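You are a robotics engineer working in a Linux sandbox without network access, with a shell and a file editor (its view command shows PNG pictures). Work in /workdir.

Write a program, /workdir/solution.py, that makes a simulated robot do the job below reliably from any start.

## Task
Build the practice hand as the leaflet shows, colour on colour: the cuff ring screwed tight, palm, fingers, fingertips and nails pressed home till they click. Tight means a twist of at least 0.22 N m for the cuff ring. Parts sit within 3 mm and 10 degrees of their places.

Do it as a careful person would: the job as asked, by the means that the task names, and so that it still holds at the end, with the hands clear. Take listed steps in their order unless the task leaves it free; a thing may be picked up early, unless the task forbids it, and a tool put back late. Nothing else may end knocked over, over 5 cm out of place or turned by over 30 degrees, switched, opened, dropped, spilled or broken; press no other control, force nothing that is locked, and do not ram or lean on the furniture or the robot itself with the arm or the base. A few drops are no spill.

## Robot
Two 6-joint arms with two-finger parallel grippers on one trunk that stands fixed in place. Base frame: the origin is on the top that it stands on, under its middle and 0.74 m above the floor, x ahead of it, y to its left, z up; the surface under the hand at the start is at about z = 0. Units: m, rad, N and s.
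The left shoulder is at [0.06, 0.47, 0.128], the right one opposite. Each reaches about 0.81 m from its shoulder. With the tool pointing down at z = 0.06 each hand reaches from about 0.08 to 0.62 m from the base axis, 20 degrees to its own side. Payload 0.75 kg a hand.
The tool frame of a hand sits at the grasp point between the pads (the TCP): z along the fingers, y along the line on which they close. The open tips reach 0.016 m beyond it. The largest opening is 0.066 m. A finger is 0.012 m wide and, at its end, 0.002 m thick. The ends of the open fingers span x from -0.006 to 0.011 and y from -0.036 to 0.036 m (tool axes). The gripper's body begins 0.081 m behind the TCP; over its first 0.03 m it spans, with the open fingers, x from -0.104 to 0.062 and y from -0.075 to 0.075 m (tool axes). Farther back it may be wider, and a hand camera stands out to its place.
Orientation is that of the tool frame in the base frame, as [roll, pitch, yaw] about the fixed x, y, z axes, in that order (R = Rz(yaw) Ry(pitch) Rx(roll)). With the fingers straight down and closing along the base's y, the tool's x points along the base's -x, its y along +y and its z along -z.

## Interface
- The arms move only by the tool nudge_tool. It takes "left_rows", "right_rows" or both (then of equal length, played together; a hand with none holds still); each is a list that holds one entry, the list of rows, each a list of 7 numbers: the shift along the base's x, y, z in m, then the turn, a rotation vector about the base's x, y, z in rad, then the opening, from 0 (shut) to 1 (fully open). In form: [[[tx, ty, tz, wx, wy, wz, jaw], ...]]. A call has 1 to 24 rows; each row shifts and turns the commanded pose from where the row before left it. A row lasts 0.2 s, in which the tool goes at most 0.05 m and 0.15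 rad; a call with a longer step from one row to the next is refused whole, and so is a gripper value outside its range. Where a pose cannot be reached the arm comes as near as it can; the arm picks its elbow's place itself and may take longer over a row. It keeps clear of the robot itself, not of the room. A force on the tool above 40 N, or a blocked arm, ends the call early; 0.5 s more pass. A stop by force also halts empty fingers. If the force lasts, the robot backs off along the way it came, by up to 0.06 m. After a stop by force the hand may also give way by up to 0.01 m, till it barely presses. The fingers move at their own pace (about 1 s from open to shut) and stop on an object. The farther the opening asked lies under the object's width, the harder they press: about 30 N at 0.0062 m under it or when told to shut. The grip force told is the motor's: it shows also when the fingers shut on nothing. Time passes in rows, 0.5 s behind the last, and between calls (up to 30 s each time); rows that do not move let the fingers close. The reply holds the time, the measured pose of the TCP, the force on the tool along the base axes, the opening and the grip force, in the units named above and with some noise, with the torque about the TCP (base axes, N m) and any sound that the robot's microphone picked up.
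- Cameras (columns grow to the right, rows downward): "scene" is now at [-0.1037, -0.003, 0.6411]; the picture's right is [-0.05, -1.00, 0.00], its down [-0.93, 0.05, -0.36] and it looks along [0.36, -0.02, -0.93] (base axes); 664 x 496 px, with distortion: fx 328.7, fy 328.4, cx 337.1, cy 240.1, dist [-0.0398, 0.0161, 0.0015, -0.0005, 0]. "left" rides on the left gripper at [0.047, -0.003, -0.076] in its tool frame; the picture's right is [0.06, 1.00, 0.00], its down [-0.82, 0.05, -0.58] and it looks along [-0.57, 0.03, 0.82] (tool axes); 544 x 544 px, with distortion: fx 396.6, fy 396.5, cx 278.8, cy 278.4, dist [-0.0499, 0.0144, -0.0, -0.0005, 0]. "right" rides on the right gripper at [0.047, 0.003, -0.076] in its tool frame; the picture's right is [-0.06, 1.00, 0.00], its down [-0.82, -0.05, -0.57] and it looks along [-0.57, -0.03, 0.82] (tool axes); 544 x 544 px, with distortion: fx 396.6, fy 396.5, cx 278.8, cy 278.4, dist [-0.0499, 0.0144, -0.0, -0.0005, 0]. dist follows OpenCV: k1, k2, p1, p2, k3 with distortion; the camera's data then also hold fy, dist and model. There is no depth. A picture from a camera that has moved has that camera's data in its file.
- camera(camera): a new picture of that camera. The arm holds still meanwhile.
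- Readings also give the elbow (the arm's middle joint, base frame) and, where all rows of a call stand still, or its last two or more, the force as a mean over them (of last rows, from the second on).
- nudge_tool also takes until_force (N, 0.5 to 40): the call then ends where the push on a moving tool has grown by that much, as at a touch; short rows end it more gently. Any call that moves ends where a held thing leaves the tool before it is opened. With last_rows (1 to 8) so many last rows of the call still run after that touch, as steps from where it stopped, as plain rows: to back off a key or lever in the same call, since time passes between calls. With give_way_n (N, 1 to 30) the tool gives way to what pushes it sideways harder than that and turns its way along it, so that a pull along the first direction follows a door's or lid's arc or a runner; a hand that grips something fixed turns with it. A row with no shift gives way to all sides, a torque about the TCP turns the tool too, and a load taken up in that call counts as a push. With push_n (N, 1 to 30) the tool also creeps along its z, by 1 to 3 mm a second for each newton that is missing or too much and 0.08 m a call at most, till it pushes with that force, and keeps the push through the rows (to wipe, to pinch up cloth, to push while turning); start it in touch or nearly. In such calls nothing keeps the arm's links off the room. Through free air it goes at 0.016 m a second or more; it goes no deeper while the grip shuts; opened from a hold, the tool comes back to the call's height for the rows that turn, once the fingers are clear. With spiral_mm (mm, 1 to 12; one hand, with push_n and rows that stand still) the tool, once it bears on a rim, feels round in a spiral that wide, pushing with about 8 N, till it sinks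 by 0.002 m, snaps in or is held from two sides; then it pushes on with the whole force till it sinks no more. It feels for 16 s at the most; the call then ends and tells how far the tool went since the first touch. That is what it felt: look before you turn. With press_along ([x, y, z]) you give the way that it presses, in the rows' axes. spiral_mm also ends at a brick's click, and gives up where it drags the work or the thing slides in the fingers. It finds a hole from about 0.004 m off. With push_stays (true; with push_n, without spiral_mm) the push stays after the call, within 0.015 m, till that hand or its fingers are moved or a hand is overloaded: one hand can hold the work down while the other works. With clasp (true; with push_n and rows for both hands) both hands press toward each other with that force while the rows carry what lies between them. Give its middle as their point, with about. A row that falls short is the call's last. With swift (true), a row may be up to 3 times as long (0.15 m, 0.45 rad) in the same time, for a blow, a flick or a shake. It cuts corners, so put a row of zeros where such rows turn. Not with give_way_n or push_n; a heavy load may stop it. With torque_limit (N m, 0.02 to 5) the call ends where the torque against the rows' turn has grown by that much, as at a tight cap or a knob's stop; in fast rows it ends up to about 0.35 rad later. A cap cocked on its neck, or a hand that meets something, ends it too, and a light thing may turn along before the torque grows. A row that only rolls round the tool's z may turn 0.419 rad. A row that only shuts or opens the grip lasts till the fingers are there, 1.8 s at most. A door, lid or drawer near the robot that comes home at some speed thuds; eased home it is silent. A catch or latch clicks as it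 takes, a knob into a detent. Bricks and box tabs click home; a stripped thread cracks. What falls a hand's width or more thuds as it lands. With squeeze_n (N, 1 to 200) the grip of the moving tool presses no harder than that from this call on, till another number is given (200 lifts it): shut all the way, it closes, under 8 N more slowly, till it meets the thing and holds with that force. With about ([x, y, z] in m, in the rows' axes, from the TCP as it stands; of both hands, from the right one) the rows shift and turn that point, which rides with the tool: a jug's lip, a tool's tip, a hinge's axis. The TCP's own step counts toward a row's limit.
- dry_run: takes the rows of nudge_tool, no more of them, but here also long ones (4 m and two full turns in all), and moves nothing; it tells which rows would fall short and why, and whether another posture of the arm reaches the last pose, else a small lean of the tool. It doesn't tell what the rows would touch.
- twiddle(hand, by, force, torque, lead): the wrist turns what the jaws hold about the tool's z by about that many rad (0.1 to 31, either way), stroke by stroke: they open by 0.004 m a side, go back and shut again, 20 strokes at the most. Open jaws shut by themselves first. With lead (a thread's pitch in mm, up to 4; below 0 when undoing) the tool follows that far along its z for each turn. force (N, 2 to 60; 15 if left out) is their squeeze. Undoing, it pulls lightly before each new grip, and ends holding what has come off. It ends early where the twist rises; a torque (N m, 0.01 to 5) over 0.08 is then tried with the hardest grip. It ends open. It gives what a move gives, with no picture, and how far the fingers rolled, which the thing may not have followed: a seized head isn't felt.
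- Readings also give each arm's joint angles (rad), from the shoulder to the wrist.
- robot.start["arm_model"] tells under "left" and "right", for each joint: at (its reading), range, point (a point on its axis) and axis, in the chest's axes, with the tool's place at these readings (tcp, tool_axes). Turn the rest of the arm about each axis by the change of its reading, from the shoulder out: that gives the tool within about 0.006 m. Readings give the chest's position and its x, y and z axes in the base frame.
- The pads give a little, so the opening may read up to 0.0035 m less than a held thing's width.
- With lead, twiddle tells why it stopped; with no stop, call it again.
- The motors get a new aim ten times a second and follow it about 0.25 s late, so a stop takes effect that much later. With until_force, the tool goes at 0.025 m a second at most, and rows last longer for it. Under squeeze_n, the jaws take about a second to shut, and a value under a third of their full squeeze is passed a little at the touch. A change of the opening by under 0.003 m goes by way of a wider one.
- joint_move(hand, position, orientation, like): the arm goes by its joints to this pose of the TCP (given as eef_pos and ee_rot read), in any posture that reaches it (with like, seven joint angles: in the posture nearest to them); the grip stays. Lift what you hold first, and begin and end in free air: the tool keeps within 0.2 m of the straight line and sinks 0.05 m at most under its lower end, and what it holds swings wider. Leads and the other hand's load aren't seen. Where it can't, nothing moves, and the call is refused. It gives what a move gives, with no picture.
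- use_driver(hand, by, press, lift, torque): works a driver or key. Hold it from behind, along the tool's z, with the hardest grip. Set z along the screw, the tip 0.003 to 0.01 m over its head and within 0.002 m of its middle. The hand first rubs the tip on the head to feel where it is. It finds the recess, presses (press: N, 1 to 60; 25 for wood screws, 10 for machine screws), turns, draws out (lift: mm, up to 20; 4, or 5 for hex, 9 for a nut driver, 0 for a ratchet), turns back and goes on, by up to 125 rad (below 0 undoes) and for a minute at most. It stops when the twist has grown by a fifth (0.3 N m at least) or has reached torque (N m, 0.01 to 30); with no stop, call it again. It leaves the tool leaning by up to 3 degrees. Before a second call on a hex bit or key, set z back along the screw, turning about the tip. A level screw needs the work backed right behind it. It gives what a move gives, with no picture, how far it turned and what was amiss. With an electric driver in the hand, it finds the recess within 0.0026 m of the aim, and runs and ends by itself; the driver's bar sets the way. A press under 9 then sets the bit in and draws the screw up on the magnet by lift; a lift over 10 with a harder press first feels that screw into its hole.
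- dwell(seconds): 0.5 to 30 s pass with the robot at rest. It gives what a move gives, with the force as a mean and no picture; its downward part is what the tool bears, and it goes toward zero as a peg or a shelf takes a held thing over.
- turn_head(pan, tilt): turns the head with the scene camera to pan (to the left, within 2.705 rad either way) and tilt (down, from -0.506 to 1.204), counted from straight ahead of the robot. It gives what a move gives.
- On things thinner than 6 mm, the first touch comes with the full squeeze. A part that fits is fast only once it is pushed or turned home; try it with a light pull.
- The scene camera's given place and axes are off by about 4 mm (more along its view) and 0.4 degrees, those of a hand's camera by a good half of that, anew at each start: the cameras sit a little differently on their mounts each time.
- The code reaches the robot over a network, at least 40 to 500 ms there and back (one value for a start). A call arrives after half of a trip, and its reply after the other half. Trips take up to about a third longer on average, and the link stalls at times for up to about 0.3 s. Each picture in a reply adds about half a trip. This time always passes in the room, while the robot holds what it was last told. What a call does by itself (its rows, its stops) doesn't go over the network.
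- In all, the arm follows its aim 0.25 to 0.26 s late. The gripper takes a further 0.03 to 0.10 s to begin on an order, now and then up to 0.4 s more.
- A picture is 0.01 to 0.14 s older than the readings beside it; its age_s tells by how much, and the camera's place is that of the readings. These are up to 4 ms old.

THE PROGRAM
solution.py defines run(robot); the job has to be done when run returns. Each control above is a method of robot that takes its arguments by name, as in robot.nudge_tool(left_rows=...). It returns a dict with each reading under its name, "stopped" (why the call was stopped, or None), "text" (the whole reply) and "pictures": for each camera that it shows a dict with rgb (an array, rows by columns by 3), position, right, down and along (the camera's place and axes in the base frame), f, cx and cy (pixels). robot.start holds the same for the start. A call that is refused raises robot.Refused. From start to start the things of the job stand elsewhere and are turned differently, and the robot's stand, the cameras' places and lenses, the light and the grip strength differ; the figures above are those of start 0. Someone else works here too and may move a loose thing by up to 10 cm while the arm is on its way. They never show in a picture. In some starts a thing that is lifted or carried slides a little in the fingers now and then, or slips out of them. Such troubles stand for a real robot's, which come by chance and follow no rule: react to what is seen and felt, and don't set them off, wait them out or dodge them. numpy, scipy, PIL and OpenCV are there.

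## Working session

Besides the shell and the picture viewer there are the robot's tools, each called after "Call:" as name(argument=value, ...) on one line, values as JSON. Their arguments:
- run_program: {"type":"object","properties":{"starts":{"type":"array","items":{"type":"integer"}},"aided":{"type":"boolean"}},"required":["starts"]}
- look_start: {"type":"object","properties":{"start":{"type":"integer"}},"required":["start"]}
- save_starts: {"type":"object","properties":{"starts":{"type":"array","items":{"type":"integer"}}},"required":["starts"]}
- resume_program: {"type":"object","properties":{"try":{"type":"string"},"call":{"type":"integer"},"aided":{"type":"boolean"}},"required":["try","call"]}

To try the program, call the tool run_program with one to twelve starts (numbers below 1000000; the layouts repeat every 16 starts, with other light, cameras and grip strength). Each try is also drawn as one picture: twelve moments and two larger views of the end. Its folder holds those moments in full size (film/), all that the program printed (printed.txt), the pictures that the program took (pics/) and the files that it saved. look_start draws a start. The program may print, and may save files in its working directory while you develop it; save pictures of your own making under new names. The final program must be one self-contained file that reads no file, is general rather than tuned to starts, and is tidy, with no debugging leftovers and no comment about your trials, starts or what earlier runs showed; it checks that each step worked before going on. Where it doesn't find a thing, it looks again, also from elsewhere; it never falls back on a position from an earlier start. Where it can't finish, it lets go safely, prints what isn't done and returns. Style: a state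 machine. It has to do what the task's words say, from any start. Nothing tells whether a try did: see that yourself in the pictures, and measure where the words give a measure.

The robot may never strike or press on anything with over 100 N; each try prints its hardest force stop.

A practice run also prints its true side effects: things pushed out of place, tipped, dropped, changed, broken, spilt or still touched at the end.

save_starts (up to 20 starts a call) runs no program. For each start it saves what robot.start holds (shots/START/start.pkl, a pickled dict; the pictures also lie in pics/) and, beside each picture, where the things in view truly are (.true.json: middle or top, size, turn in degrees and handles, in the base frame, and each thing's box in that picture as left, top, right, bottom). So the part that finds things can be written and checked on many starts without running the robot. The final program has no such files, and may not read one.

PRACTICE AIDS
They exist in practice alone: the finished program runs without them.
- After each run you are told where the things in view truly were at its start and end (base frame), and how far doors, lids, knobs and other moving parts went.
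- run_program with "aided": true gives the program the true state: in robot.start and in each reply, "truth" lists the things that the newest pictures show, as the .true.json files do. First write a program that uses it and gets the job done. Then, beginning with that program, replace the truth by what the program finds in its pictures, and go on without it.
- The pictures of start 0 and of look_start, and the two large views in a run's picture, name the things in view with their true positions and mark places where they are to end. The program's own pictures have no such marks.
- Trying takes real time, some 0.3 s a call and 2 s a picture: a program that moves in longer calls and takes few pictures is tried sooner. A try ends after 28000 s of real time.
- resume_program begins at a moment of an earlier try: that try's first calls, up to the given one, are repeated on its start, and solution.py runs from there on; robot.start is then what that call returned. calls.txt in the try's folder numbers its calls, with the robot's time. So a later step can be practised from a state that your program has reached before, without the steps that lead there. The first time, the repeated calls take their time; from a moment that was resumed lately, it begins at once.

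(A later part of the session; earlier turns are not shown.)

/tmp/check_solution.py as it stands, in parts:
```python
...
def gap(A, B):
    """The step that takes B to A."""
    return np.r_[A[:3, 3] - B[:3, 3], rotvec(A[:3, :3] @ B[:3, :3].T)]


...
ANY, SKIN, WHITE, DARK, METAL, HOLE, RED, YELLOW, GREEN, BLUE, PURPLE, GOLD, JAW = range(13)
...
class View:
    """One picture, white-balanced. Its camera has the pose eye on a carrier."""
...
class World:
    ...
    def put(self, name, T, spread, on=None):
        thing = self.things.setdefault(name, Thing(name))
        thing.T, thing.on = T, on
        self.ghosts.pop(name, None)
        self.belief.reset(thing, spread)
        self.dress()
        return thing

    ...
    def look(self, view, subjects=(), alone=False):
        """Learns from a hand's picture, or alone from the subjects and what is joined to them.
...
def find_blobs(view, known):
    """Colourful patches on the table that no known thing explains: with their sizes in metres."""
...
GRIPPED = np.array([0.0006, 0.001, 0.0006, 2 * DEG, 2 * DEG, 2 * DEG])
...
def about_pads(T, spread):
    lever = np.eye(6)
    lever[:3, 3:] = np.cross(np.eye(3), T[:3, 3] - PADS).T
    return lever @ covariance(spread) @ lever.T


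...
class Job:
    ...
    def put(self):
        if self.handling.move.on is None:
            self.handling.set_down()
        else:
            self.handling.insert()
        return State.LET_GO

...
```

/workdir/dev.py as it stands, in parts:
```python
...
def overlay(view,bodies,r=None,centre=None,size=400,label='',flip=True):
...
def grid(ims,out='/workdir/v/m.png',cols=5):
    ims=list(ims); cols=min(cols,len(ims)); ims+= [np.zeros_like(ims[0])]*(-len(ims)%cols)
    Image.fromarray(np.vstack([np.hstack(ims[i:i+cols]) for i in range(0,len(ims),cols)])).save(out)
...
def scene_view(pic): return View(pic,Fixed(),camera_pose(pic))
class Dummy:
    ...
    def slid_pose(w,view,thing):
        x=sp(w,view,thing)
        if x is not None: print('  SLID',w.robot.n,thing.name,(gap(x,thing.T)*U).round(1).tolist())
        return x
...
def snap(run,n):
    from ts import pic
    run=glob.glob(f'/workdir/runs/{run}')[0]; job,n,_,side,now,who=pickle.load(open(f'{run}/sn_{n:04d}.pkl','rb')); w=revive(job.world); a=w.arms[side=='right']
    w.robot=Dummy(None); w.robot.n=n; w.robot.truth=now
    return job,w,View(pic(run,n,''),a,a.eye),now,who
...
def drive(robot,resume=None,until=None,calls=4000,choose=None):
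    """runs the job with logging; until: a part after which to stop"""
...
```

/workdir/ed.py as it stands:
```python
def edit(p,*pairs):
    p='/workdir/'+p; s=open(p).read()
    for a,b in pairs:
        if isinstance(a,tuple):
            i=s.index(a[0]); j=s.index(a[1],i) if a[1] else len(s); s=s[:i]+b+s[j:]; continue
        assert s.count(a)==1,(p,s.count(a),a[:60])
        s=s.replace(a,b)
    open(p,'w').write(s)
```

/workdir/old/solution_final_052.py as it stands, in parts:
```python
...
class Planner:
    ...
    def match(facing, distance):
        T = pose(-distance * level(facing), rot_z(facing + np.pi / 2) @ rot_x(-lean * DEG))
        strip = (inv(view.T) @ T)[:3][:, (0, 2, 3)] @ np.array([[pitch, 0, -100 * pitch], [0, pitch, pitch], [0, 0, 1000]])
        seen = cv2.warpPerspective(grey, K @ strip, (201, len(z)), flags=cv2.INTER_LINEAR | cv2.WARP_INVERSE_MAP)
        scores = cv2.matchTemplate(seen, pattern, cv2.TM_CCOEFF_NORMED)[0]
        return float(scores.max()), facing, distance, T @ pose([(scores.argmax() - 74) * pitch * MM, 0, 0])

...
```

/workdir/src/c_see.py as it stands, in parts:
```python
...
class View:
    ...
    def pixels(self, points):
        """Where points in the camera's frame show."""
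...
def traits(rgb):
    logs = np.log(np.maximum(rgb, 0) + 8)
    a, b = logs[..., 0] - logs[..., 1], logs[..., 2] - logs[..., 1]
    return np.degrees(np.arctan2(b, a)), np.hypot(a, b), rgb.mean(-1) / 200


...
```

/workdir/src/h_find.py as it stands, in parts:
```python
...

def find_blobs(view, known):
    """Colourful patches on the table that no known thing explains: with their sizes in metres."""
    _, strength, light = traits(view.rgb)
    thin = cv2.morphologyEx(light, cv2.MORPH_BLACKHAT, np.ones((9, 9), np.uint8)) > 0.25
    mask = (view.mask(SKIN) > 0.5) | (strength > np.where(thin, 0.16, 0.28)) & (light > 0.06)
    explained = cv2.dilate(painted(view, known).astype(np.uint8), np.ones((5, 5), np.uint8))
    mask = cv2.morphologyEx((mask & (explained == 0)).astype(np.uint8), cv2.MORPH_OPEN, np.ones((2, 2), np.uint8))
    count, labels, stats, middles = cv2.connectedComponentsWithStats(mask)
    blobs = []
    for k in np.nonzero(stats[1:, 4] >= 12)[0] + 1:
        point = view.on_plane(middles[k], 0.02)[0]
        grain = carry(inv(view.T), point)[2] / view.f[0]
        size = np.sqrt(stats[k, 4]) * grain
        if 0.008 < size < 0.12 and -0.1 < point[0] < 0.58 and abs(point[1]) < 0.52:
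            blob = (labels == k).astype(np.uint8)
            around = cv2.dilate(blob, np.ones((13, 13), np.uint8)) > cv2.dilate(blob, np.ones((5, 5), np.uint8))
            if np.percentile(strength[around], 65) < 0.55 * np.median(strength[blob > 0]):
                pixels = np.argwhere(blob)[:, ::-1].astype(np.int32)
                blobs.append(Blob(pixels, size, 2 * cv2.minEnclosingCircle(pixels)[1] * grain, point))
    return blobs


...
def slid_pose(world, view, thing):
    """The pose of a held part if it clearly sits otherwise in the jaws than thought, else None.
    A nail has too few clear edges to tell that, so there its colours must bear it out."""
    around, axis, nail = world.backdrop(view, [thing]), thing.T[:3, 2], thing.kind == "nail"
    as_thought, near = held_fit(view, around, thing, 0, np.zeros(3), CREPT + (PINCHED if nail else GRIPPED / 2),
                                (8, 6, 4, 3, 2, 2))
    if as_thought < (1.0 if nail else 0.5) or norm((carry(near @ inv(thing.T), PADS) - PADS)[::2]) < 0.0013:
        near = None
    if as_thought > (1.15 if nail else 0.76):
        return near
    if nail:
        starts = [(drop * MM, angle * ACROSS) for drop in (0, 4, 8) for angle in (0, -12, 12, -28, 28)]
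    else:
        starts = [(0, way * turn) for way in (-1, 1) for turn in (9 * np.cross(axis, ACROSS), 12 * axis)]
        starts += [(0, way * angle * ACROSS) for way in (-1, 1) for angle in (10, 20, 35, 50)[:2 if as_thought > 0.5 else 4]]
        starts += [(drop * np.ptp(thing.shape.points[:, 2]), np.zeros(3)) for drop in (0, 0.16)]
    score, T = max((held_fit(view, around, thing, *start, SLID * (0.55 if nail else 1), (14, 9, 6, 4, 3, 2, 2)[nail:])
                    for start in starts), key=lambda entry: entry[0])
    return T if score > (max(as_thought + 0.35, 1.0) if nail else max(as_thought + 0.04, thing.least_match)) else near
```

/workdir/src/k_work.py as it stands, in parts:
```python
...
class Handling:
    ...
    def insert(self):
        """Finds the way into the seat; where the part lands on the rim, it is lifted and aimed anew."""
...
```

```bash
cd /workdir && cat dev.py | head -120; cat runs/052_start2002/pics/286_scene.json | head -c 700; sed -n 250,275p runs/052_start2002/calls.txt | tr '\n' ';'
```

```text
"""loads the src pieces into one namespace, with development helpers"""
import glob,pickle,json,os,sys,time
def _load():
    g=globals()
    if not os.path.exists('/workdir/src/a_size.py'): g['DIM']=json.load(open('/workdir/dim.json'))
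    for f in sorted(glob.glob('/workdir/src/[a-z]_*.py')): exec(compile(open(f).read(),f,'exec'),g)
_load()
np.set_printoptions(precision=2,suppress=True,linewidth=220)
from PIL import Image
U=np.array([1e3]*3+[57.3]*3)
def overlay(view,bodies,r=None,centre=None,size=400,label='',flip=True):
    d=Drawing(view,bodies); e=d.edges(2.5)
    im=np.clip(view.rgb,0,255).astype(np.uint8)
    if centre is None: centre=view.size/2
    if r is None: r=view.size.max()/2
    s=size/(2*r); M=np.array([[s,0,size/2-s*centre[0]],[0,s,size/2-s*centre[1]]])
    if flip: M=np.array([[-s,0,size/2+s*centre[0]],[0,-s,size/2+s*centre[1]]])
    im=cv2.warpAffine(im,M,(size,size),flags=cv2.INTER_CUBIC)
    if e is not None and len(e['uv']):
        off,sc=find_edges(view,e,2)
        for uv,o,c in zip(e['uv']@M[:,:2].T+M[:,2],off,sc):
            cv2.circle(im,tuple(int(x) for x in np.round(uv*4)),3,(0,255,0) if c>.15 and abs(o)<1 else (255,0,255),-1,cv2.LINE_AA,2)
    cv2.putText(im,label,(2,12),0,0.42,(255,255,0),1,cv2.LINE_AA)
    return im
def grid(ims,out='/workdir/v/m.png',cols=5):
    ims=list(ims); cols=min(cols,len(ims)); ims+= [np.zeros_like(ims[0])]*(-len(ims)%cols)
    Image.fromarray(np.vstack([np.hstack(ims[i:i+cols]) for i in range(0,len(ims),cols)])).save(out)
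def myname(n):
    for k in ('base','wrist','ring','palm'):
        if k in n: return k
    if 'board' in n or n=='leaflet': return n
    return n.split('-')[0].split()[0]+(' nail' if 'nail' in n else ' tip' if 'tip' in n else ' finger')
def true_pose(t):
    s=shape_of(myname(t['name'])); R=rot_z(t['yaw']*DEG); m=s.middle.copy(); m[2]=0
    return pose(np.r_[t['centre'][:2],t['foot_top_z'][0]+(0.006 if 'nail tip' in t['name'] else 0)]-R@m,R)
def layout(start):
    T={}
    for f in glob.glob(f'/workdir/shots/{start%16}/pics/*.true.json'):
        d=json.load(open(f)); T.update({myname(x['name']):x for x in (d if isinstance(d,list) else d['things'])})
    return T
class Tap:
    """stands in for the robot: counts calls, keeps truth and prints unusual text"""
    def __init__(s,robot): s.r=robot; s.start=robot.start; s.Refused=robot.Refused; s.n=0; s.pics=0; s.truth={}; s.note(robot.start); s.clock=0
    def note(s,r): s.now={myname(t['name']):t for t in r.get('truth',[])}; s.truth.update({myname(t['name']):t for t in r.get('truth',[])}); s.clock=r.get('clock',getattr(s,'clock',0))
    def __getattr__(s,k):
        def f(**kw):
            if s.n>s.__dict__.get('limit',1e9): raise Stop()
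            r=getattr(s.r,k)(**kw); s.n+=1; s.pics+=k=='camera'; s.note(r)
            extra=[l for l in r['text'].split('\n') if l and not l.startswith(('clock','left_','right_','chest','head pan','left joints allow','right joints allow','picture','The picture','stops so far'))]
            if k not in('camera',) and extra: print('   [%d %s]'%(s.n,k),*dict.fromkeys(x.replace('; the commanded pose is now the measured one','; RESET') for x in extra))
            return r
        return f
class Fixed:
    def __init__(s): s.T=np.eye(4)
def shot(s): return pickle.load(open(f'/workdir/shots/{s}/start.pkl','rb'))
def scene_view(pic): return View(pic,Fixed(),camera_pose(pic))
class Dummy:
    def __init__(s,start): s.start=start
def keep(view):
    """a view, frozen, small enough to store"""
    import copy
    v=copy.copy(view); v.masks={}; v.carrier=Fixed(); v.carrier.T=view.carrier.T.copy(); v.rgb=np.clip(view.rgb*200,0,65535).astype(np.uint16); return v
def thaw(v):
    v.rgb=v.rgb.astype(np.float32)/200 if v.rgb.dtype==np.uint16 else v.rgb; return v
def lying_pose(t,roll=0.):
    n=myname(t['name']); s=shape_of(n); R=rot_z(t['yaw']*DEG)@rot_x(t['tilt']*DEG)@rot_z(roll*(n!='palm'))
    return pose(np.array(t['centre'])-R@s.middle,R)
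def quiet(): sys.stdout=open('log.txt','w',buffering=1)
Fixed.chain=lambda s:[s]
Fixed.place=property(lambda s:s.T)
def errors(w,truth):
    out=[]
    for n,t in w.things.items():
        if n in truth and n!='leaflet':
            x=truth[n]; e=(t.middle-x['centre'])*1e3; dy=wrap(heading(t.place[:3,0])-x['yaw']*DEG)/DEG*(n!='ring')
            if x['tilt']>30: dy=0
            out.append((n,e.round(1).tolist(),round(float(dy)),round(tilt_of(t.place)/DEG-x['tilt'])))
    return out
def spy():
    """logs looks and keeps small overlays"""
    look=World.look
    def wrapped(w,view,subjects=(),**k):
        t0=time.time(); arm=view.carrier; before=arm.T; rel=[inv(arm.T)@s.place for s in subjects]
        ok=look(w,view,subjects,**k)
        if subjects:
            print('  look %d %s %s'%(w.robot.n,arm.side[0],'ok' if ok else 'FAIL'),*['|%s m%.2f n%d d%s'%(s.name,s.match,s.seen,np.round(gap(s.place,arm.T@x)*U,1).tolist()) for s,x in zip(subjects,rel)])
            s=subjects[-1]; d=norm(s.middle-view.T[:3,3]); r=float(np.clip(396*.75*norm(s.shape.high-s.shape.low)/d,110,280))
            m=[(b,b.mute,b.match,b.seen) for b in list(w.things.values())]
            for b in subjects: b.mute=False
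            im=overlay(view,w.in_sight(view)+[arm.jaws],r=r,centre=view.project(s.middle)[0],size=380,label='%d %s %s'%(w.robot.n,s.name,'' if ok else 'FAIL'))
            Image.fromarray(im).save('o_%04d.jpg'%w.robot.n,quality=88)
        return ok
    World.look=wrapped
    g=globals(); rec=g['recognise']; rs=g['respin']
    def recognise(w,view,around,blob,names):
        t0=time.time(); x=rec(w,view,around,blob,names); print('  recognise',w.robot.n,blob.point,'%.3f'%blob.size,x and (x.name,round(float(x.score),2),round(tilt_of(x.T)/DEG)),'%.1fs'%(time.time()-t0)); return x
    def respin(w,view,thing,*a):
        x=rs(w,view,thing,*a)
        if x is not None: print('  RESPIN',w.robot.n,thing.name,gap(x,thing.place)*U)
        return x
    g['recognise']=recognise; g['respin']=respin
    sp=g['slid_pose']
    def slid_pose(w,view,thing):
        x=sp(w,view,thing)
        if x is not None: print('  SLID',w.robot.n,thing.name,(gap(x,thing.T)*U).round(1).tolist())
        return x
    g['slid_pose']=slid_pose
def dump(w,name):
    r=w.robot; hold=[w,w.head]+w.arms
    for x in hold: x.robot=None
    pickle.dump((w,r.n,r.truth),open(name,'wb'))
    for x in hold: x.robot=r
def sheet(run,first=0,count=24,cols=6,size=300,pick=None):
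    F=sorted(glob.glob(f'/workdir/runs/{run}*/o_*.jpg')); F=[f for f in F if (int(f[-8:-4]) in pick if pick else int(f[-8:-4])>=first)][:count]
    grid([np.array(Image.open(f).resize((size,size),Image.LANCZOS)) for f in F],cols=cols)
def trace():
    """logs the states and the details of inserting"""
    g=globals()
    for st in State:
        n=st.name.lower()
{"position": [-0.1043, 0.0164, 0.6423], "right": [0.2832, -0.9591, 0.0], "down": [-0.8858, -0.2616, -0.3834], "along": [0.3677, 0.1086, -0.9236], "f": 299.9, "cx": 337.1, "cy": 240.1, "fy": 299.6, "dist": [-0.0398, 0.0161, 0.0015, -0.0005, 0], "model": "radial", "age_s": 0.035}250 496.4 s nudge_tool;251 499.6 s nudge_tool;252 499.8 s camera;253 504.4 s nudge_tool;254 504.6 s camera;255 508.7 s nudge_tool;256 508.9 s camera;257 514.2 s nudge_tool;258 514.5 s camera;259 520.3 s nudge_tool;260 521.7 s nudge_tool;261 521.9 s camera;262 526.4 s nudge_tool;263 526.6 s camera;264 532.6 s nudge_tool;265 535.9 s nudge_tool;266 536.1 s camera;267 541.9 s nudge_tool;268 542.1 s camera;269 548.6 s nudge_tool;270 550.7 s nudge_tool;271 551.0 s camera;272 555.6 s nudge_tool;273 555.9 s camera;274 557.6 s nudge_tool;275 557.9 s camera;
```

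```bash
cd /workdir && cat > t_edge.py <<'E'
import dev,json,numpy as np,cv2
from dev import *
from PIL import Image
def load(run,name):
    p=json.load(open(f'runs/{run}/pics/{name}.json')); p={k:(np.array(v) if isinstance(v,list) else v) for k,v in p.items()}
    p['rgb']=np.array(Image.open(f'runs/{run}/pics/{name}.png').convert('RGB')); return scene_view(p)
if __name__=='__main__':
    ims=[]
    for name in ('286_scene','411_scene','401_left'):
        v=load('052_start2002',name)
        _, strength, light = traits(v.rgb)
        thin = cv2.morphologyEx(light, cv2.MORPH_BLACKHAT, np.ones((9, 9), np.uint8)) > 0.25
        mask = (v.mask(SKIN) > 0.5) | (strength > np.where(thin, 0.16, 0.28)) & (light > 0.06)
        im=np.clip(v.rgb,0,255).astype(np.uint8); m=np.dstack([mask*255,v.mask(SKIN)*255,mask*255]).astype(np.uint8)
        for b in find_blobs(v,[]):
            m[b.pixels[:,1],b.pixels[:,0]]=(0,255,0)
            if b.size>.03: print(name,b.point,round(b.size,3),round(b.length,3))
        if 'scene' in name: im,m=im[60:300,200:440],m[60:300,200:440]
        ims+=[cv2.resize(x,(480,480)) for x in (im,m)]
    grid(ims,cols=4)
E
python3 t_edge.py; grep -n 'def traits' -A22 src/c_see.py; grep -n 'def mask' -A25 src/c_see.py; grep -n 'table' src/*.py | cut -c1-190
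```

```text
286_scene [0.13 0.05 0.02] 0.05 0.061
411_scene [0.13 0.05 0.02] 0.05 0.062
401_left [0.38 0.19 0.02] 0.031 0.067
89:def traits(rgb):
90-    logs = np.log(np.maximum(rgb, 0) + 8)
91-    a, b = logs[..., 0] - logs[..., 1], logs[..., 2] - logs[..., 1]
92-    return np.degrees(np.arctan2(b, a)), np.hypot(a, b), rgb.mean(-1) / 200
93-
94-
95-def likeness(seen, look):
96-    hue, strength, light = seen
97-    off = np.abs((hue - look[0] + 180) % 360 - 180)
98-    return (ramp(look[1] - off, 10) * ramp(strength - look[2], 0.12) * ramp(look[3] - strength, 0.15)
99-            * ramp(light - look[4], 0.12) * ramp(look[5] - light, 0.2))
100-
101-
102-class Body:
103-    """A shape at a pose: in the base frame, or in the frame of what it is on (a body or a hand)."""
104-
105-    def __init__(self, shape, T, on=None):
106-        self.shape, self.T, self.on = shape, T, on
107-        self.mute = False
108-        self.match = self.seen = 0.0
109-
110-    @property
111-    def place(self):
81:    def mask(self, stuff):
82-        if stuff not in self.masks:
83-            if "traits" not in self.masks:
84-                self.masks["traits"] = traits(self.rgb)
85-            self.masks[stuff] = likeness(self.masks["traits"], LOOKS[stuff])
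86-        return self.masks[stuff]
87-
88-
89-def traits(rgb):
90-    logs = np.log(np.maximum(rgb, 0) + 8)
91-    a, b = logs[..., 0] - logs[..., 1], logs[..., 2] - logs[..., 1]
92-    return np.degrees(np.arctan2(b, a)), np.hypot(a, b), rgb.mean(-1) / 200
93-
94-
95-def likeness(seen, look):
96-    hue, strength, light = seen
97-    off = np.abs((hue - look[0] + 180) % 360 - 180)
98-    return (ramp(look[1] - off, 10) * ramp(strength - look[2], 0.12) * ramp(look[3] - strength, 0.15)
99-            * ramp(light - look[4], 0.12) * ramp(look[5] - light, 0.2))
100-
101-
102-class Body:
103-    """A shape at a pose: in the base frame, or in the frame of what it is on (a body or a hand)."""
104-
105-    def __init__(self, shape, T, on=None):
106-        self.shape, self.T, self.on = shape, T, on
src/b_shape.py:66:        table = np.array(self.pieces, float)
src/b_shape.py:67:        self.start, self.end, self.stuff, self.surface_of = table[:, :4].T.astype(int)
src/b_shape.py:68:        (self.height, self.trust, self.ahead), self.normal = table[:, 4:7].T, table[:, 7:]
src/c_see.py:4:# colourfulness, least and most brightness against the table.
src/c_see.py:144:        rows = np.r_[[[9, 0, 0, ANY, -1, 0, -1]], rows[np.argsort(-rows[:, 0], kind="stable")]]
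src/e_world.py:100:        self.table, self.base_home, self.ghosts = None, None, {}
src/f_space.py:24:    table, points = np.array(DIM["jaw"]), []
src/f_space.py:26:        x0, x1, inner, outer = (np.interp(-z, -table[:, 0], column) for column in table.T[1:])
src/f_space.py:96:    """The table, the camera's pole and the arms' feet, with the margin that the robot itself keeps."""
src/g_plan.py:12:RAKING = 9.0            # and to draw it over the table
src/g_plan.py:15:Move = namedtuple("Move", "cost arm hold on goal final")     # the goal is on that thing, that hand or the table
src/g_plan.py:234:        grid = grid[[cv2.pointPolygonTest(world.table, (x, y), True) > 0.01 for x, y, _ in grid]]
src/g_plan.py:295:        on_table = [cv2.pointPolygonTest(world.table, tuple(top[:2] + way[:2]), False) > 0 for way in ways]
src/g_plan.py:296:        ways = ways[(self.space(world.arms[0], [thing.name], self.pegs(thing)).room(track, 0.008) > 0) & on_table]
src/g_plan.py:404:        """The cost of getting a part into each hold, with a rough price for going by way of the table.
src/h_find.py:45:    """The poses of the base and of the two boards: dark shapes on the pale table, clear of the robot's feet."""
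src/h_find.py:93:    """Colourful patches on the table that no known thing explains: with their sizes in metres."""
src/h_find.py:145:    """The height of the board, of the base's plate or of the table."""
src/j_survey.py:1:# ---------------------------------------------------------------- surveying the table
src/j_survey.py:41:        if self.world.table is None:
src/j_survey.py:89:        """Corrects the scene camera by the things now known, and notes how far the table surely reaches."""
src/j_survey.py:96:        world.table = cv2.convexHull(np.array(corners, np.float32)[:, :2].copy())
src/k_work.py:12:BEARING = 6.0           # N with which the jaws' ends feel for the table
```

View /workdir/v/m.png

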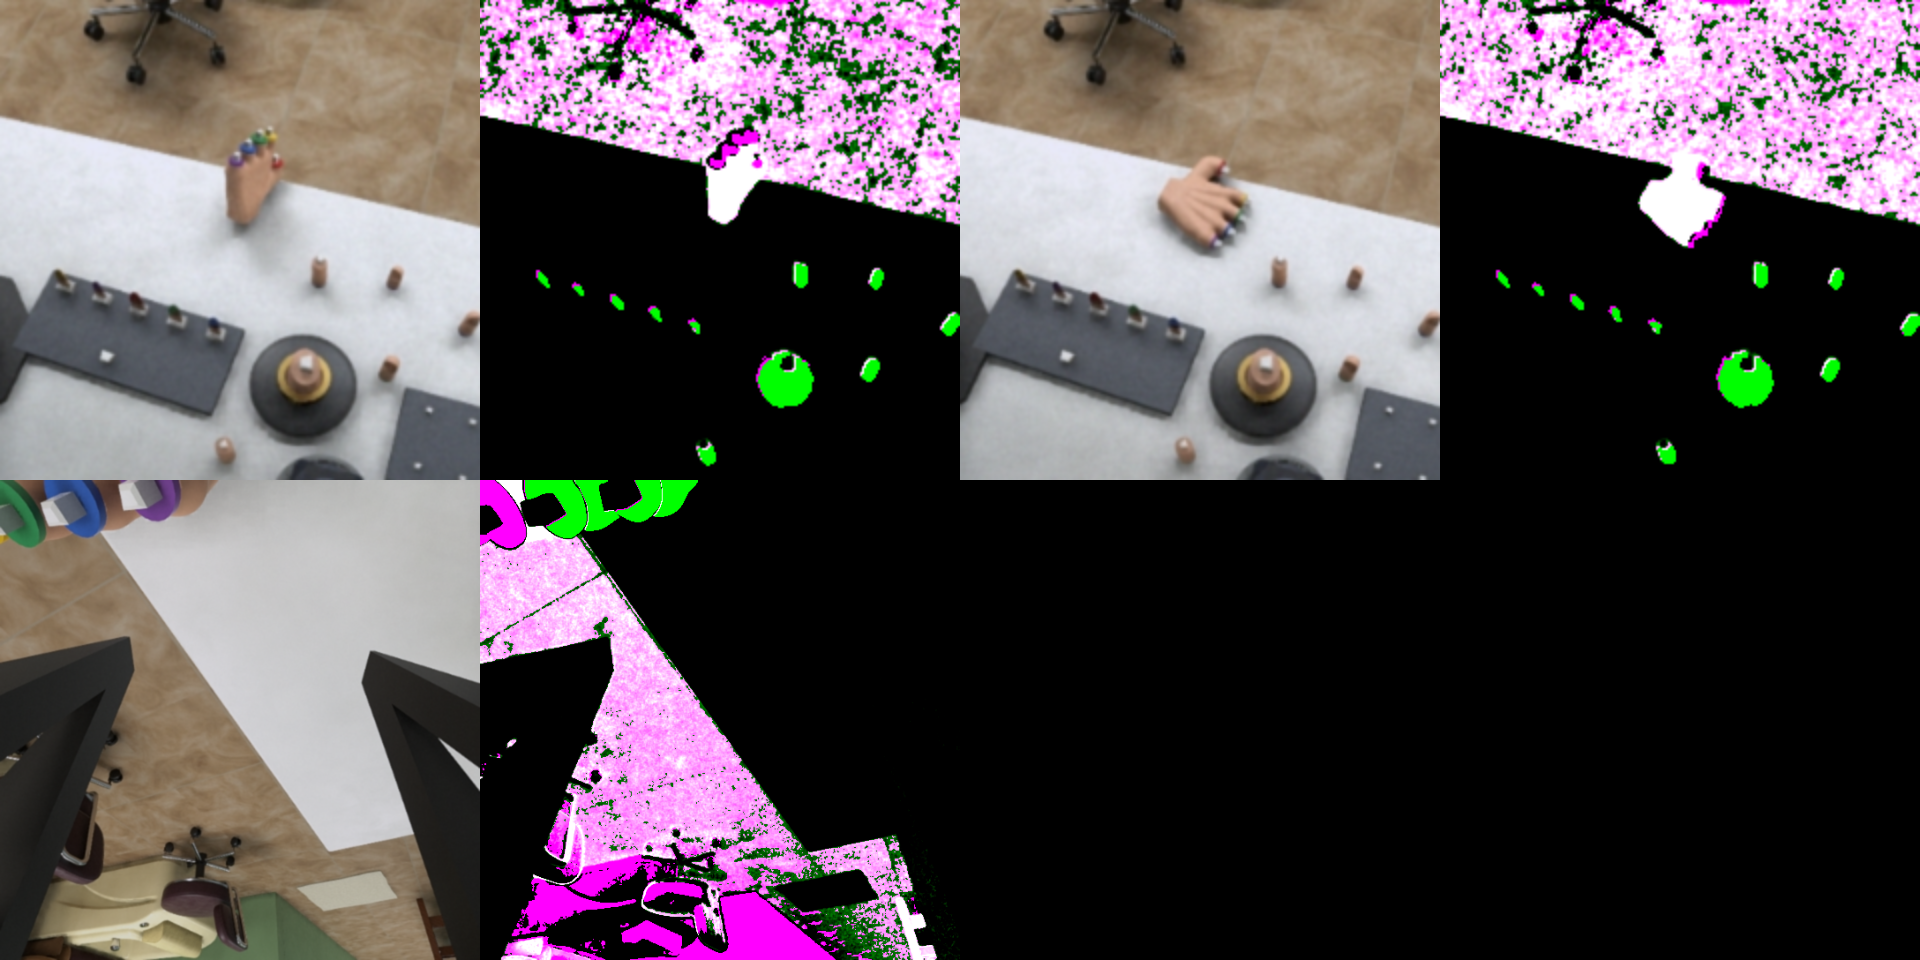

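```bash
cd /workdir && sed -n 120,200p dev.py; cat > solution.py <<'E'
import sys; sys.path.insert(0,'/workdir')
import dev
def run(robot): dev.drive(robot,calls=262)
E
```

```text
        n=st.name.lower()
        if hasattr(Job,n):
            def wrap_(fn,n):
                def f(job):
                    h=job.handling; t0=time.time()
                    print('#%d %s %s %s'%(job.world.robot.n,n.upper(),job.task,desc(h.move) if h and n in('approach','carry') else ''))
                    if n in('choose',): checkpoint(job)
                    return fn(job)
                return f
            setattr(Job,n,wrap_(getattr(Job,n),n))
    def after(cls,n,text):
        fn=getattr(cls,n)
        def f(s,*a,**k):
            r=fn(s,*a,**k); t=text(s,r,*a)
            if t: print('   ',n,t)
            return r
        setattr(cls,n,f)
    def off(h): return '%d off %s F %s w%.1f'%(h.world.robot.n,np.round(gap(inv(h.goal)@h.thing.place,np.eye(4))*U,1).tolist(),h.arm.force.round().tolist(),h.arm.width*1e3)
    for n in ('lower','press','draw_out'): after(Handling,n,lambda h,r,*a:off(h))
    after(Handling,'lift',lambda h,r:'%s in hand %s w%.1f'%(r,np.round(gap(h.thing.T,inv(h.move.hold.pose))*U,1).tolist(),h.arm.width*1e3))
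    after(Arm,'settle',lambda a,r,T,p,*_:'%d %s'%(a.robot.n,np.round((carry(a.T,p)-carry(T,p))*1e3,1).tolist()))
    after(Arm,'roll',lambda a,r,x,*_:'%d %s by %.0f q6 %.0f Tz %.2f F %s z %.1f'%(a.robot.n,r,x/DEG,a.q[5]/DEG,a.torque[2],a.force.round().tolist(),a.T[2,3]*1e3))
    def pushed(a,r,*_):
        h=JOB[0].handling
        return h and a.held and '%s lag %s'%(off(h),np.round((a.aim-a.q-lag_of(a.q)[0]-a.bias)/DEG,1).tolist())
    after(Arm,'push',pushed)
    after(Arm,'grip',lambda a,r,x:x==0 and '%d w%.1f f%.0f'%(a.robot.n,a.width*1e3,a.reply[a.side+'_gripper_force']))
    after(Handling,'touch_ground',lambda h,r:'%s low %.1f'%(np.round(gap(h.thing.place,h.arm.T@inv(h.move.hold.pose))*U,1).tolist(),carry(h.arm.T,jaw_points(.02))[:,2].min()*1e3))
    after(Turning,'screw',lambda s,r,*a:'%.0f %s %s'%(r[0]/DEG,r[1],truth_of(s.world,'ring','base')))
    after(Turning,'move_base',lambda s,r,goal:'left %s %s'%(gap(goal,s.world['base'].place)*U,truth_of(s.world,'base')))
    after(Handling,'let_go',lambda h,r:true_off(h.world,h.thing.name))
    after(Survey,'run',lambda s,r,*a:'missing %s bad %s'%(s.missing(),[e for e in errors(s.world,s.world.robot.truth) if norm(e[1])>7 or abs(e[2])>8 or abs(e[3])>8]))
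def truth_of(w,*names): return [(n,t['centre'],t['yaw'],t['tilt'],t['foot_top_z']) for n in names for t in [w.robot.truth.get(n)] if t]
def true_off(w,n):
    T=w.robot.truth
    if n not in T or 'base' not in T: return 'no truth'
    return 'TRUE %s %s tilt %s'%(n,np.round(gap(inv(true_pose(T['base'])@goal_of(n))@true_pose(T[n]),np.eye(4))*U)[[0,1,2,5]].tolist(),T[n]['tilt'])
def desc(m):
    R=m.hold.pose[:3,:3]; return '%s %.1f L%d b%d%s'%(m.arm.side[0],m.cost,round(np.arccos(np.clip(-R[2,2],-1,1))/DEG)*(1 if R[2,0]<1e-6 else -1),round(heading(-R[:,1])/DEG+90)%360,'' if m.final else ' ->(%.2f,%.2f)'%tuple(m.goal[:2,3]))
def checkpoint(job,kind='cp',more=()):
    w=job.world; r=w.robot; hold=[w,w.head]+w.arms; bodies=list(w.things.values())+[a.jaws for a in w.arms]; shapes=[b.shape for b in bodies]
    for x in hold: x.robot=None
    for b in bodies: b.shape=None
    try: pickle.dump((job,r.n,r.truth,*more),open('%s_%04d.pkl'%(kind,r.n),'wb'))
    finally:
        for x in hold: x.robot=r
        for b,s in zip(bodies,shapes): b.shape=s
def revive(w):
    w.dress(); w.__dict__.setdefault('ghosts',{})
    for a in w.arms: a.jaws.shape=jaws_shape(a.width); a.__dict__.setdefault('eye_found',True)
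    return w
def snaps(job):
    """keeps the state before each hand picture"""
    picture=Arm.picture
    def f(arm):
        v=picture(arm); r=job.world.robot; checkpoint(job,'sn',(arm.side,r.now,sys._getframe(1).f_code.co_name)); return v
    Arm.picture=f
def snap(run,n):
    from ts import pic
    run=glob.glob(f'/workdir/runs/{run}')[0]; job,n,_,side,now,who=pickle.load(open(f'{run}/sn_{n:04d}.pkl','rb')); w=revive(job.world); a=w.arms[side=='right']
    w.robot=Dummy(None); w.robot.n=n; w.robot.truth=now
    return job,w,View(pic(run,n,''),a,a.eye),now,who
def restore(robot,run,n):
    job,n,truth=pickle.load(open(glob.glob(f'/workdir/runs/{run}*/cp_{n:04d}.pkl')[0],'rb')); w=job.world; r=Tap(robot); r.n=n; r.truth=truth
    for x in [w,w.head]+w.arms: x.robot=r
    revive(w); job.__dict__.setdefault('suspects',[]); job.__dict__.setdefault('inspections',2); job.__dict__.setdefault('owed',0); job.__dict__.setdefault('board_tries',3); return job
Arm.force=property(lambda a:np.array(a.reply[a.side+'_wrist_force']))
class Stop(Exception): pass
JOB=[None]
def drive(robot,resume=None,until=None,calls=4000,choose=None):
    """runs the job with logging; until: a part after which to stop"""
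    import traceback
    quiet(); spy(); trace(); t0=time.time(); msg=''
    job=restore(robot,*resume) if resume else Job(Tap(robot)); r=job.world.robot; r.limit=r.n+calls; snaps(job); JOB[0]=job
    Job.choose0=choose or Job.choose
    Job.choose=lambda s:(_ for _ in ()).throw(Stop()) if until and all(s.world.is_seated(n) for n in until) else Job.choose0(s)
    if resume: Job.ready=lambda s: State.CHOOSE
    try: job.run()
    except Stop: msg='stopped'
    except Exception as e: traceback.print_exc(file=sys.stdout); msg=repr(e)
    sys.stdout=sys.__stdout__
```

Call:
run_program(starts=[2002], aided=true)

```text
start 2002: the program ran to its end; ended at 506 s after 263 calls; force stops 0; side effects: hand palm is still touched; picture: runs/053_start2002/film.png
truly, at the start (base frame, m): practice hand base middle [0.128, 0.052, 0.019], turned 1.0 degrees; wrist piece middle [0.248, 0.138, 0.025], turned 176.0 degrees; cuff ring middle [0.342, 0.307, 0.008], turned -101.0 degrees; palm piece middle [0.01, 0.251, 0.055], turned 69.0 degrees; red-banded finger middle [0.231, -0.282, 0.019], turned 123.0 degrees; red-banded fingertip middle [0.262, -0.235, 0.018], turned 112.0 degrees; red nail tip middle [0.165, 0.259, 0.03], turned 87.0 degrees; yellow-banded finger middle [0.096, -0.228, 0.035], turned -65.0 degrees; yellow-banded fingertip middle [0.014, -0.135, 0.02], turned 50.0 degrees; yellow nail tip middle [0.169, 0.355, 0.03], turned 87.0 degrees; green-banded finger middle [0.029, 0.109, 0.027], turned 41.0 degrees; green-banded fingertip middle [0.169, -0.037, 0.022], turned -103.0 degrees; green nail tip middle [0.162, 0.211, 0.03], turned 87.0 degrees; blue-banded finger middle [0.266, 0.069, 0.026], turned 66.0 degrees; blue-banded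 fingertip middle [0.251, -0.114, 0.021], turned -71.0 degrees; blue nail tip middle [0.16, 0.164, 0.03], turned 87.0 degrees
truly, at the end (base frame, m): practice hand base middle [0.13, 0.051, 0.019], turned 31.0 degrees; wrist piece middle [0.129, 0.051, 0.05], turned 31.0 degrees; cuff ring middle [0.13, 0.051, 0.026], turned -48.0 degrees; palm piece middle [0.116, 0.046, 0.148], turned 31.0 degrees; red-banded finger middle [0.231, -0.282, 0.019], turned 123.0 degrees; red-banded fingertip middle [0.262, -0.235, 0.018], turned 112.0 degrees; red nail tip middle [0.165, 0.259, 0.03], turned 87.0 degrees; yellow-banded finger middle [0.096, -0.228, 0.035], turned -65.0 degrees; yellow-banded fingertip middle [0.014, -0.135, 0.02], turned 50.0 degrees; yellow nail tip middle [0.169, 0.355, 0.03], turned 87.0 degrees; green-banded finger middle [0.029, 0.109, 0.027], turned 41.0 degrees; green-banded fingertip middle [0.169, -0.037, 0.022], turned -103.0 degrees; green nail tip middle [0.162, 0.211, 0.03], turned 87.0 degrees; blue-banded fingertip middle [0.251, -0.114, 0.021], turned -71.0 degrees; blue nail tip middle [0.16, 0.164, 0.03], turned 87.0 degrees; purple-banded finger middle [0.318, -0.171, 0.02], turned 54.0 degrees
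stopped seated 2 owed 0 tight True {'the wrist': 0, 'the ring': 0} 263 calls 585 s
```

```bash
cd /workdir && cp old/solution_final_052.py solution.py && python3 lg.py 053_start2002 235 265 -v | cut -c1-200; grep -h 'look .* palm m\|look .*|palm m' runs/05[01]*/log.txt >/dev/null; cat > t_palm.py <<'E'
import glob,re,numpy as np
out=[]
for f in sorted(glob.glob('/workdir/runs/04[689]*/log.txt')+glob.glob('/workdir/runs/05*/log.txt')):
    on=False; ms=[]
    for l in open(f):
        if re.match(r'#\d+ APPROACH the palm',l): d=l.split('palm')[1].strip()[:22]; ms.append('|'+d)
        if re.match(r'#\d+ GRASP the palm',l): on='wait'
        if on=='wait' and l.startswith('    grip'): on=True
        if re.match(r'#\d+ (LET_GO|CHOOSE)',l): on=False
        m=re.match(r'  look (\d+) \w (\w+) \|palm m(\S+) n(\d+)',l)
        if on is True and m and l.count('|')==1: ms.append('%s/%s%s'%(m[3][1:],m[4],'!'*(m[2]!='ok')))
    low=min([float(x.split('/')[0]) for x in ms if x[0]=='.']+[1])
    out.append((low,f.split('/')[-2],' '.join(ms)))
for o in sorted(out)[:14]: print(o[1],o[2][:200])
print(np.percentile([o[0] for o in out],[10,25,50,75]),len(out))
E
python3 t_palm.py
```

```text
    settle 235 [-1.3,0.1,-0.6]
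    grip 236 w57 f22
    roll 238 True by 46 q6 -122 Tz 0.12 F [-2,6,3] z 37.2
   [239 nudge_tool] stopped in row 10 (left hand): the torque grew by the amount asked; RESET
    roll 239 False by 46 q6 -88 Tz -0.23 F [-1,-1,2] z 37.2
    roll 241 True by 2 q6 -87 Tz 0.52 F [-2,2,0] z 37.2
    roll 242 True by 2 q6 -85 Tz 0.69 F [-2,-2,3] z 37.2
    roll 243 True by 2 q6 -82 Tz 0.57 F [-2,-1,4] z 37.1
    screw 85 True [('ring',[0.13,0.051,0.026],-48,0,[0.019,0.034]),('base',[0.13,0.051,0.019],31,0,[0,0.038])]
  look 249 l ok |ring m0.78 n223 d[1.1,1,-0.9,0,-0.5,-0.1]
  look 249 l ok |wrist m0.73 n230 d[-0.1,0,-0.2,-0.1,0,-1]
#249 CHOOSE the ring
#249 APPROACH the palm l 0 L0 b180
  look 252 l ok |palm m0.84 n415 d[1.1,0.1,-0.2,0,0,0]
  look 252 l ok |palm m0.84 n421 d[0,0,0,0,0,0]
#252 GRASP the palm
  look 254 l ok |palm m0.83 n510 d[0.2,0.4,0.4,0,0,-0.1]
    settle 257 [0.4,-0.5,0.8]
    grip 258 w23.1 f22
  look 261 l ok |palm m0.83 n622 d[-0.4,0.1,-0.4,0,-0.1,-0.1]
    lift True in hand [0.4,-0.5,-0.3,0,0.1,0] w23.1
#261 CARRY the palm l 0 L0 b180
  look 263 l ok |palm m0.82 n625 d[0,0,0,0,0,0]
  look 263 l FAIL |palm m0.83 n623 d[0,0,0,0,0,0] |wrist m0.00 n0 d[0,0,0,0,0,0]
  look 263 l FAIL |palm m0.83 n622 d[0,0,0,0,0,0] |ring m0.39 n23 d[0,0,0,0,0,0]
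  look 263 l ok |palm m0.84 n623 d[0,0,0,0,0,0] |base m0.94 n128 d[-0.3,0.7,0,0,0,0.3]
#263 PUT the palm
048_start1034 |r 7.9 L55 b90 ->(0.07, .59/482 .75/486 |r 0.1 L12 b0 .67/545 .78/529 .79/530 .80/508 .80/489 .82/484 .83/472 .84/463 .82/453 .70/454 |l 0.0 L0 b180 .76/605 .76/611 .76/610
049_start1050 |r 8.1 L55 b90 ->(0.07, .65/476 .81/483 |r 0.1 L12 b0 .75/576 .88/575 .87/577
051_start1082 |r 7.8 L55 b90 ->(0.07, .65/489 .79/485 |r 0.1 L12 b0 .74/527 .85/544 .85/540
051_start1083 |r 6.5 L-68 b270 .66/123 |r 8.6 L60 b90 ->(0.11, .85/535 .81/565 .78/558 |r 0.0 L0 b0 .75/593 .83/599 .83/597
050_start1061 |r 0.0 L0 b180 .72/652 .68/650 .68/650 .69/652 .67/650
046_start1020 |r 5.6 L-68 b90 .83/372 .68/127 |r 7.8 L-68 b90 .81/334 .76/366 .76/370
049_start1045 |r 0.0 L0 b180 .77/583 .73/589 .69/592
049_start1051 |r 6.5 L-68 b270 .82/361 .77/379 |r 0.0 L0 b180 .78/619 .70/617 .69/616
046_start1018 |r 7.6 L-60 b270 .72/314 .72/350 .73/352 .70/353
048_start1027 |r 0.2 L0 b180 .83/615 .70/610 .70/619
049_start1052 |r 5.6 L-68 b90 .74/353 .73/349 .70/349
051_start1075 |r 0.2 L0 b180 .83/633 .70/629 .70/629
051_start1087 |r 0.0 L0 b180 .74/618 .71/617 .70/616
046_start1011 |r 0.2 L0 b0 .78/588 .71/592 .71/584
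[0.68  0.705 0.75  0.78 ] 51
```

```bash
cd /workdir && sed -n 224,252p runs/052_start2002/calls.txt | tr '\n' ';'; cat ts.py | head -20; cat > t_275.py <<'E'
import dev,json
from dev import *
from t_edge import load
ims=[]
for name in ('267_left','275_left','278_left'):
    job,w,v,now,who=snap('053_start2002',261); a=w.arms[0]; palm=w['palm']
    p=json.load(open(f'runs/052_start2002/pics/{name}.json')); print(name,p['position'],p['along'],p['down'])
    if name[:3]=='267': continue
    p={k:(np.array(x) if isinstance(x,list) else x) for k,x in p.items()}; p['rgb']=np.array(Image.open(f'runs/052_start2002/pics/{name}.png').convert('RGB'))
    v=View(p,a,a.eye)
    ims.append(overlay(v,[palm,a.jaws],size=500))
    s=slid_pose(w,v,palm); print('slid',s is not None and gap(s,palm.T)*U)
    if s is not None: w.put('palm',s,about_pads(s,1.5*GRIPPED),a)
    print(w.look(v,[palm],alone=True),palm.match,palm.seen); palm.mute=False
    ims.append(overlay(v,[palm,a.jaws],size=500))
grid(ims,cols=4)
E
python3 t_275.py
```

```text
224 459.4 s nudge_tool;225 460.4 s nudge_tool;226 461.7 s nudge_tool;227 462.9 s nudge_tool;228 464.2 s nudge_tool;229 464.4 s camera;230 466.1 s joint_move;231 471.1 s nudge_tool;232 471.3 s camera;233 472.9 s nudge_tool;234 473.1 s camera;235 474.3 s nudge_tool;236 475.2 s nudge_tool;237 476.2 s nudge_tool;238 477.5 s nudge_tool;239 478.4 s nudge_tool;240 479.6 s nudge_tool;241 479.8 s camera;242 482.6 s nudge_tool;243 487.6 s nudge_tool;244 487.9 s camera;245 490.5 s nudge_tool;246 491.6 s nudge_tool;247 492.6 s nudge_tool;248 493.5 s nudge_tool;249 494.9 s nudge_tool;250 496.4 s nudge_tool;251 499.6 s nudge_tool;252 499.8 s camera;from dev import *
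def pic(run,n,side):
    """picture taken by call n"""
    k=sum(l.split()[-1]=='camera' for l in open(run+'/calls.txt').read().split('\n')[n:] if l)
    f=sorted(glob.glob(f'{run}/pics/*.png'),key=lambda f:int(os.path.basename(f).split('_')[0]))[-1-k]; d=json.load(open(f[:-3]+'json')); d['rgb']=np.array(Image.open(f)); return d
if __name__=='__main__':
  out=[]
  for run in sorted(glob.glob('runs/02[68]_*'))[int(sys.argv[1])::2]:
    if not os.path.exists(run+'/world.pkl') or run.endswith('14'): continue
    w,_,tr=pickle.load(open(run+'/world.pkl','rb'))
    for l in open(run+'/log.txt'):
        m=re.match(r'  look (\d+) (\w) ok \|(\w+ (tip|finger))',l)
        if not m or m[3] not in tr or tr[m[3]]['tilt']>10: continue
        v=scene_view(pic(run,int(m[1]),m[2])); name=m[3]; t=Body(shape_of(name),w[name].place)
        sh,sc=slide(v,[t],[t],70); p=carry(t.T,t.shape.middle); t.T=shifted(t.T,v.on_plane(v.project(p)+sh,p[2])[0]-p)
        fit(v,[t],[v.carrier,t],covariance([1e-6]*6+[.008,.008,.008,.05,.05,.05]),(9,6,4,3,2,2))
        if t.match<.55: continue
        middle=pose(t.shape.middle*(1,1,0)); rows=[]
        for T in t.T@middle@pose(turn=rot_z(SPINS))@inv(middle):
            b=Body(t.shape,T); fit(v,[b],[v.carrier,b],covariance([1e-6]*6+[.008,.008,.0015,DEG,DEG,20*DEG]),(9,6,4,3,2,2))
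267_left [0.0333, 0.3131, 0.1847] [-0.1626, -0.5454, -0.8222] [-0.2258, -0.7906, 0.5691]
275_left [0.0335, 0.3122, 0.189] [-0.1606, -0.5348, -0.8295] [-0.228, -0.7976, 0.5584]
slid False
False 0.03695308673727124 631.5799999999999
278_left [0.3053, 0.1881, 0.1869] [0.5729, -0.059, -0.8175] [0.8144, -0.071, 0.576]
slid False
False 0.02836868534566183 653.55
```

View /workdir/v/m.png

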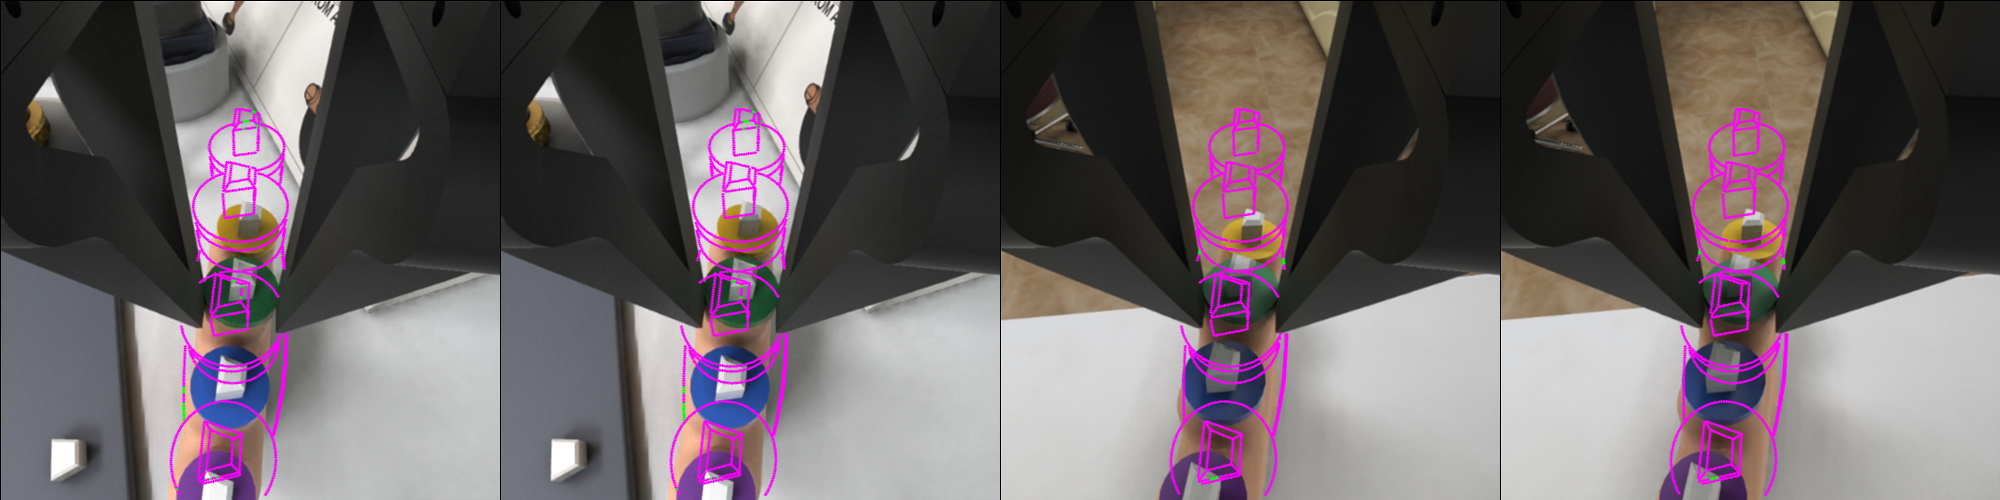

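```bash
cd /workdir && sed -n 222,262p src/g_plan.py; cat > e1.py <<'E'
from ed import edit
edit('src/h_find.py',
("for drop in (0, 0.16)]","for drop in (0, 0.16, 0.26)]"),
('''def find_blobs(view, known):
''','''def table_in(pale):
    """Where the picture shows the table: within the outline of the largest pale patch."""
    table = np.zeros(pale.shape, np.uint8)
    outlines = cv2.findContours(pale.astype(np.uint8), cv2.RETR_EXTERNAL, cv2.CHAIN_APPROX_SIMPLE)[0]
    if outlines:
        cv2.fillConvexPoly(table, cv2.convexHull(max(outlines, key=cv2.contourArea)), 1)
    return cv2.erode(table, np.ones((5, 5), np.uint8)) > 0


def find_blobs(view, known):
'''),
('''    count, labels, stats, middles = cv2.connectedComponentsWithStats(mask)
''','''    labels = cv2.connectedComponents(mask)[1]
    floor = np.isin(labels, np.r_[labels[0], labels[-1], labels[:, 0], labels[:, -1]]) & (mask > 0)
    mask[floor & ~table_in((strength < 0.16) & (light > 0.5))] = 0
    _, labels, stats, middles = cv2.connectedComponentsWithStats(mask)
'''))
E
cp src/h_find.py old/h_find_1545.py; python3 e1.py && python3 t_275.py && cp v/m.png v/m1.png && python3 t_edge.py
```

```text
    def stances(self, thing):
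        """Places to stand a part, and the turns that it may have at each."""
        if thing.kind != "nail":
            return self.free_spots(thing, norm(thing.shape.points[:, :2]).max()), np.ones(36, bool)
        nails = [t.place[:3, 3] for t in self.world.things.values() if t.kind == "nail" and t is not thing]
        slots = [self.world["nail board"].place @ slot_of(k) for k in range(5)]
        return [T for T in slots if all(norm(nail - T[:3, 3]) > 0.03 for nail in nails)], np.arange(36) % 18 == 0

    def free_spots(self, thing, radius):
        world = self.world
        others = [t for t in world.things.values() if t is not thing]
        grid = np.array([(x, y, 0.012) for x in np.arange(0.05, 0.46, 0.015) for y in np.arange(-0.36, 0.37, 0.015)])
        grid = grid[[cv2.pointPolygonTest(world.table, (x, y), True) > 0.01 for x, y, _ in grid]]
        blocks = furniture(world)[1:] + world.strangers + [b for t in others for b in blocks_of(t.shape, t.place)]
        room = Obstacles(blocks).room(grid[:, None], radius, 0.05)
        spots, merit = [], np.where(room > 0.012, room - 0.03 * np.abs(grid[:, 1]), -1)
        while merit.max() > -1 and len(spots) < 20:
            spots.append(grid[merit.argmax()] * (1, 1, 0))
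            merit[norm(grid - spots[-1]) < 0.06] = -1
        return [pose(spot) for spot in spots]

    def standing(self, thing, spots, turns):
        """The cost of holding the part at each stance, over arms, holds, spots and turns."""
        holds = holds_of(thing.name)
        around = (holds.bearing[:, None] + np.arange(36)) % 36
        wanted = np.zeros(holds.all_round.shape[:2], bool)
        usable = np.isfinite(holds.poor_view)
        wanted[holds.row[usable, None], around[usable][:, turns]] = True
        T = np.array(spots)[:, None] @ holds.all_round[wanted]
        width = holds.row_width[np.nonzero(wanted)[0]]
        costs = np.full((2, len(spots)) + wanted.shape, np.inf)
        for cost, arm in zip(costs, self.world.arms):
            space = self.space(arm, [thing.name] + ["nail board"] * (thing.kind == "nail"))
            cost[:, wanted] = space.strain(way_to_take(T)[::2], [gape(width)])
        return np.where(turns, costs[:, :, holds.row[:, None], around], np.inf).transpose(0, 2, 1, 3)

    def holding(self, thing):
        """In place of the cost of taking a part: the hold that it is in, which costs nothing."""
        costs = np.full((2, len(holds_of(thing.name).poses)), np.inf)
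        unlike = ((holds_of(thing.name).poses - inv(thing.T))[:, :3] * (1, 1, 1, 10)) ** 2
        costs[self.world.arms.index(thing.on), unlike.sum((1, 2)).argmin()] = 0
267_left [0.0333, 0.3131, 0.1847] [-0.1626, -0.5454, -0.8222] [-0.2258, -0.7906, 0.5691]
275_left [0.0335, 0.3122, 0.189] [-0.1606, -0.5348, -0.8295] [-0.228, -0.7976, 0.5584]
slid [ 5.83  9.6  26.92 -5.5   0.19  2.15]
True 0.8151386896007948 480.92499999999995
278_left [0.3053, 0.1881, 0.1869] [0.5729, -0.059, -0.8175] [0.8144, -0.071, 0.576]
slid [24.16  4.03 23.28 -1.63 11.1   5.26]
True 0.7482620503743651 489.365
286_scene [0.35 0.19 0.02] 0.054 0.08
286_scene [0.13 0.05 0.02] 0.05 0.061
411_scene [0.34 0.19 0.02] 0.086 0.173
411_scene [0.13 0.05 0.02] 0.05 0.062
```

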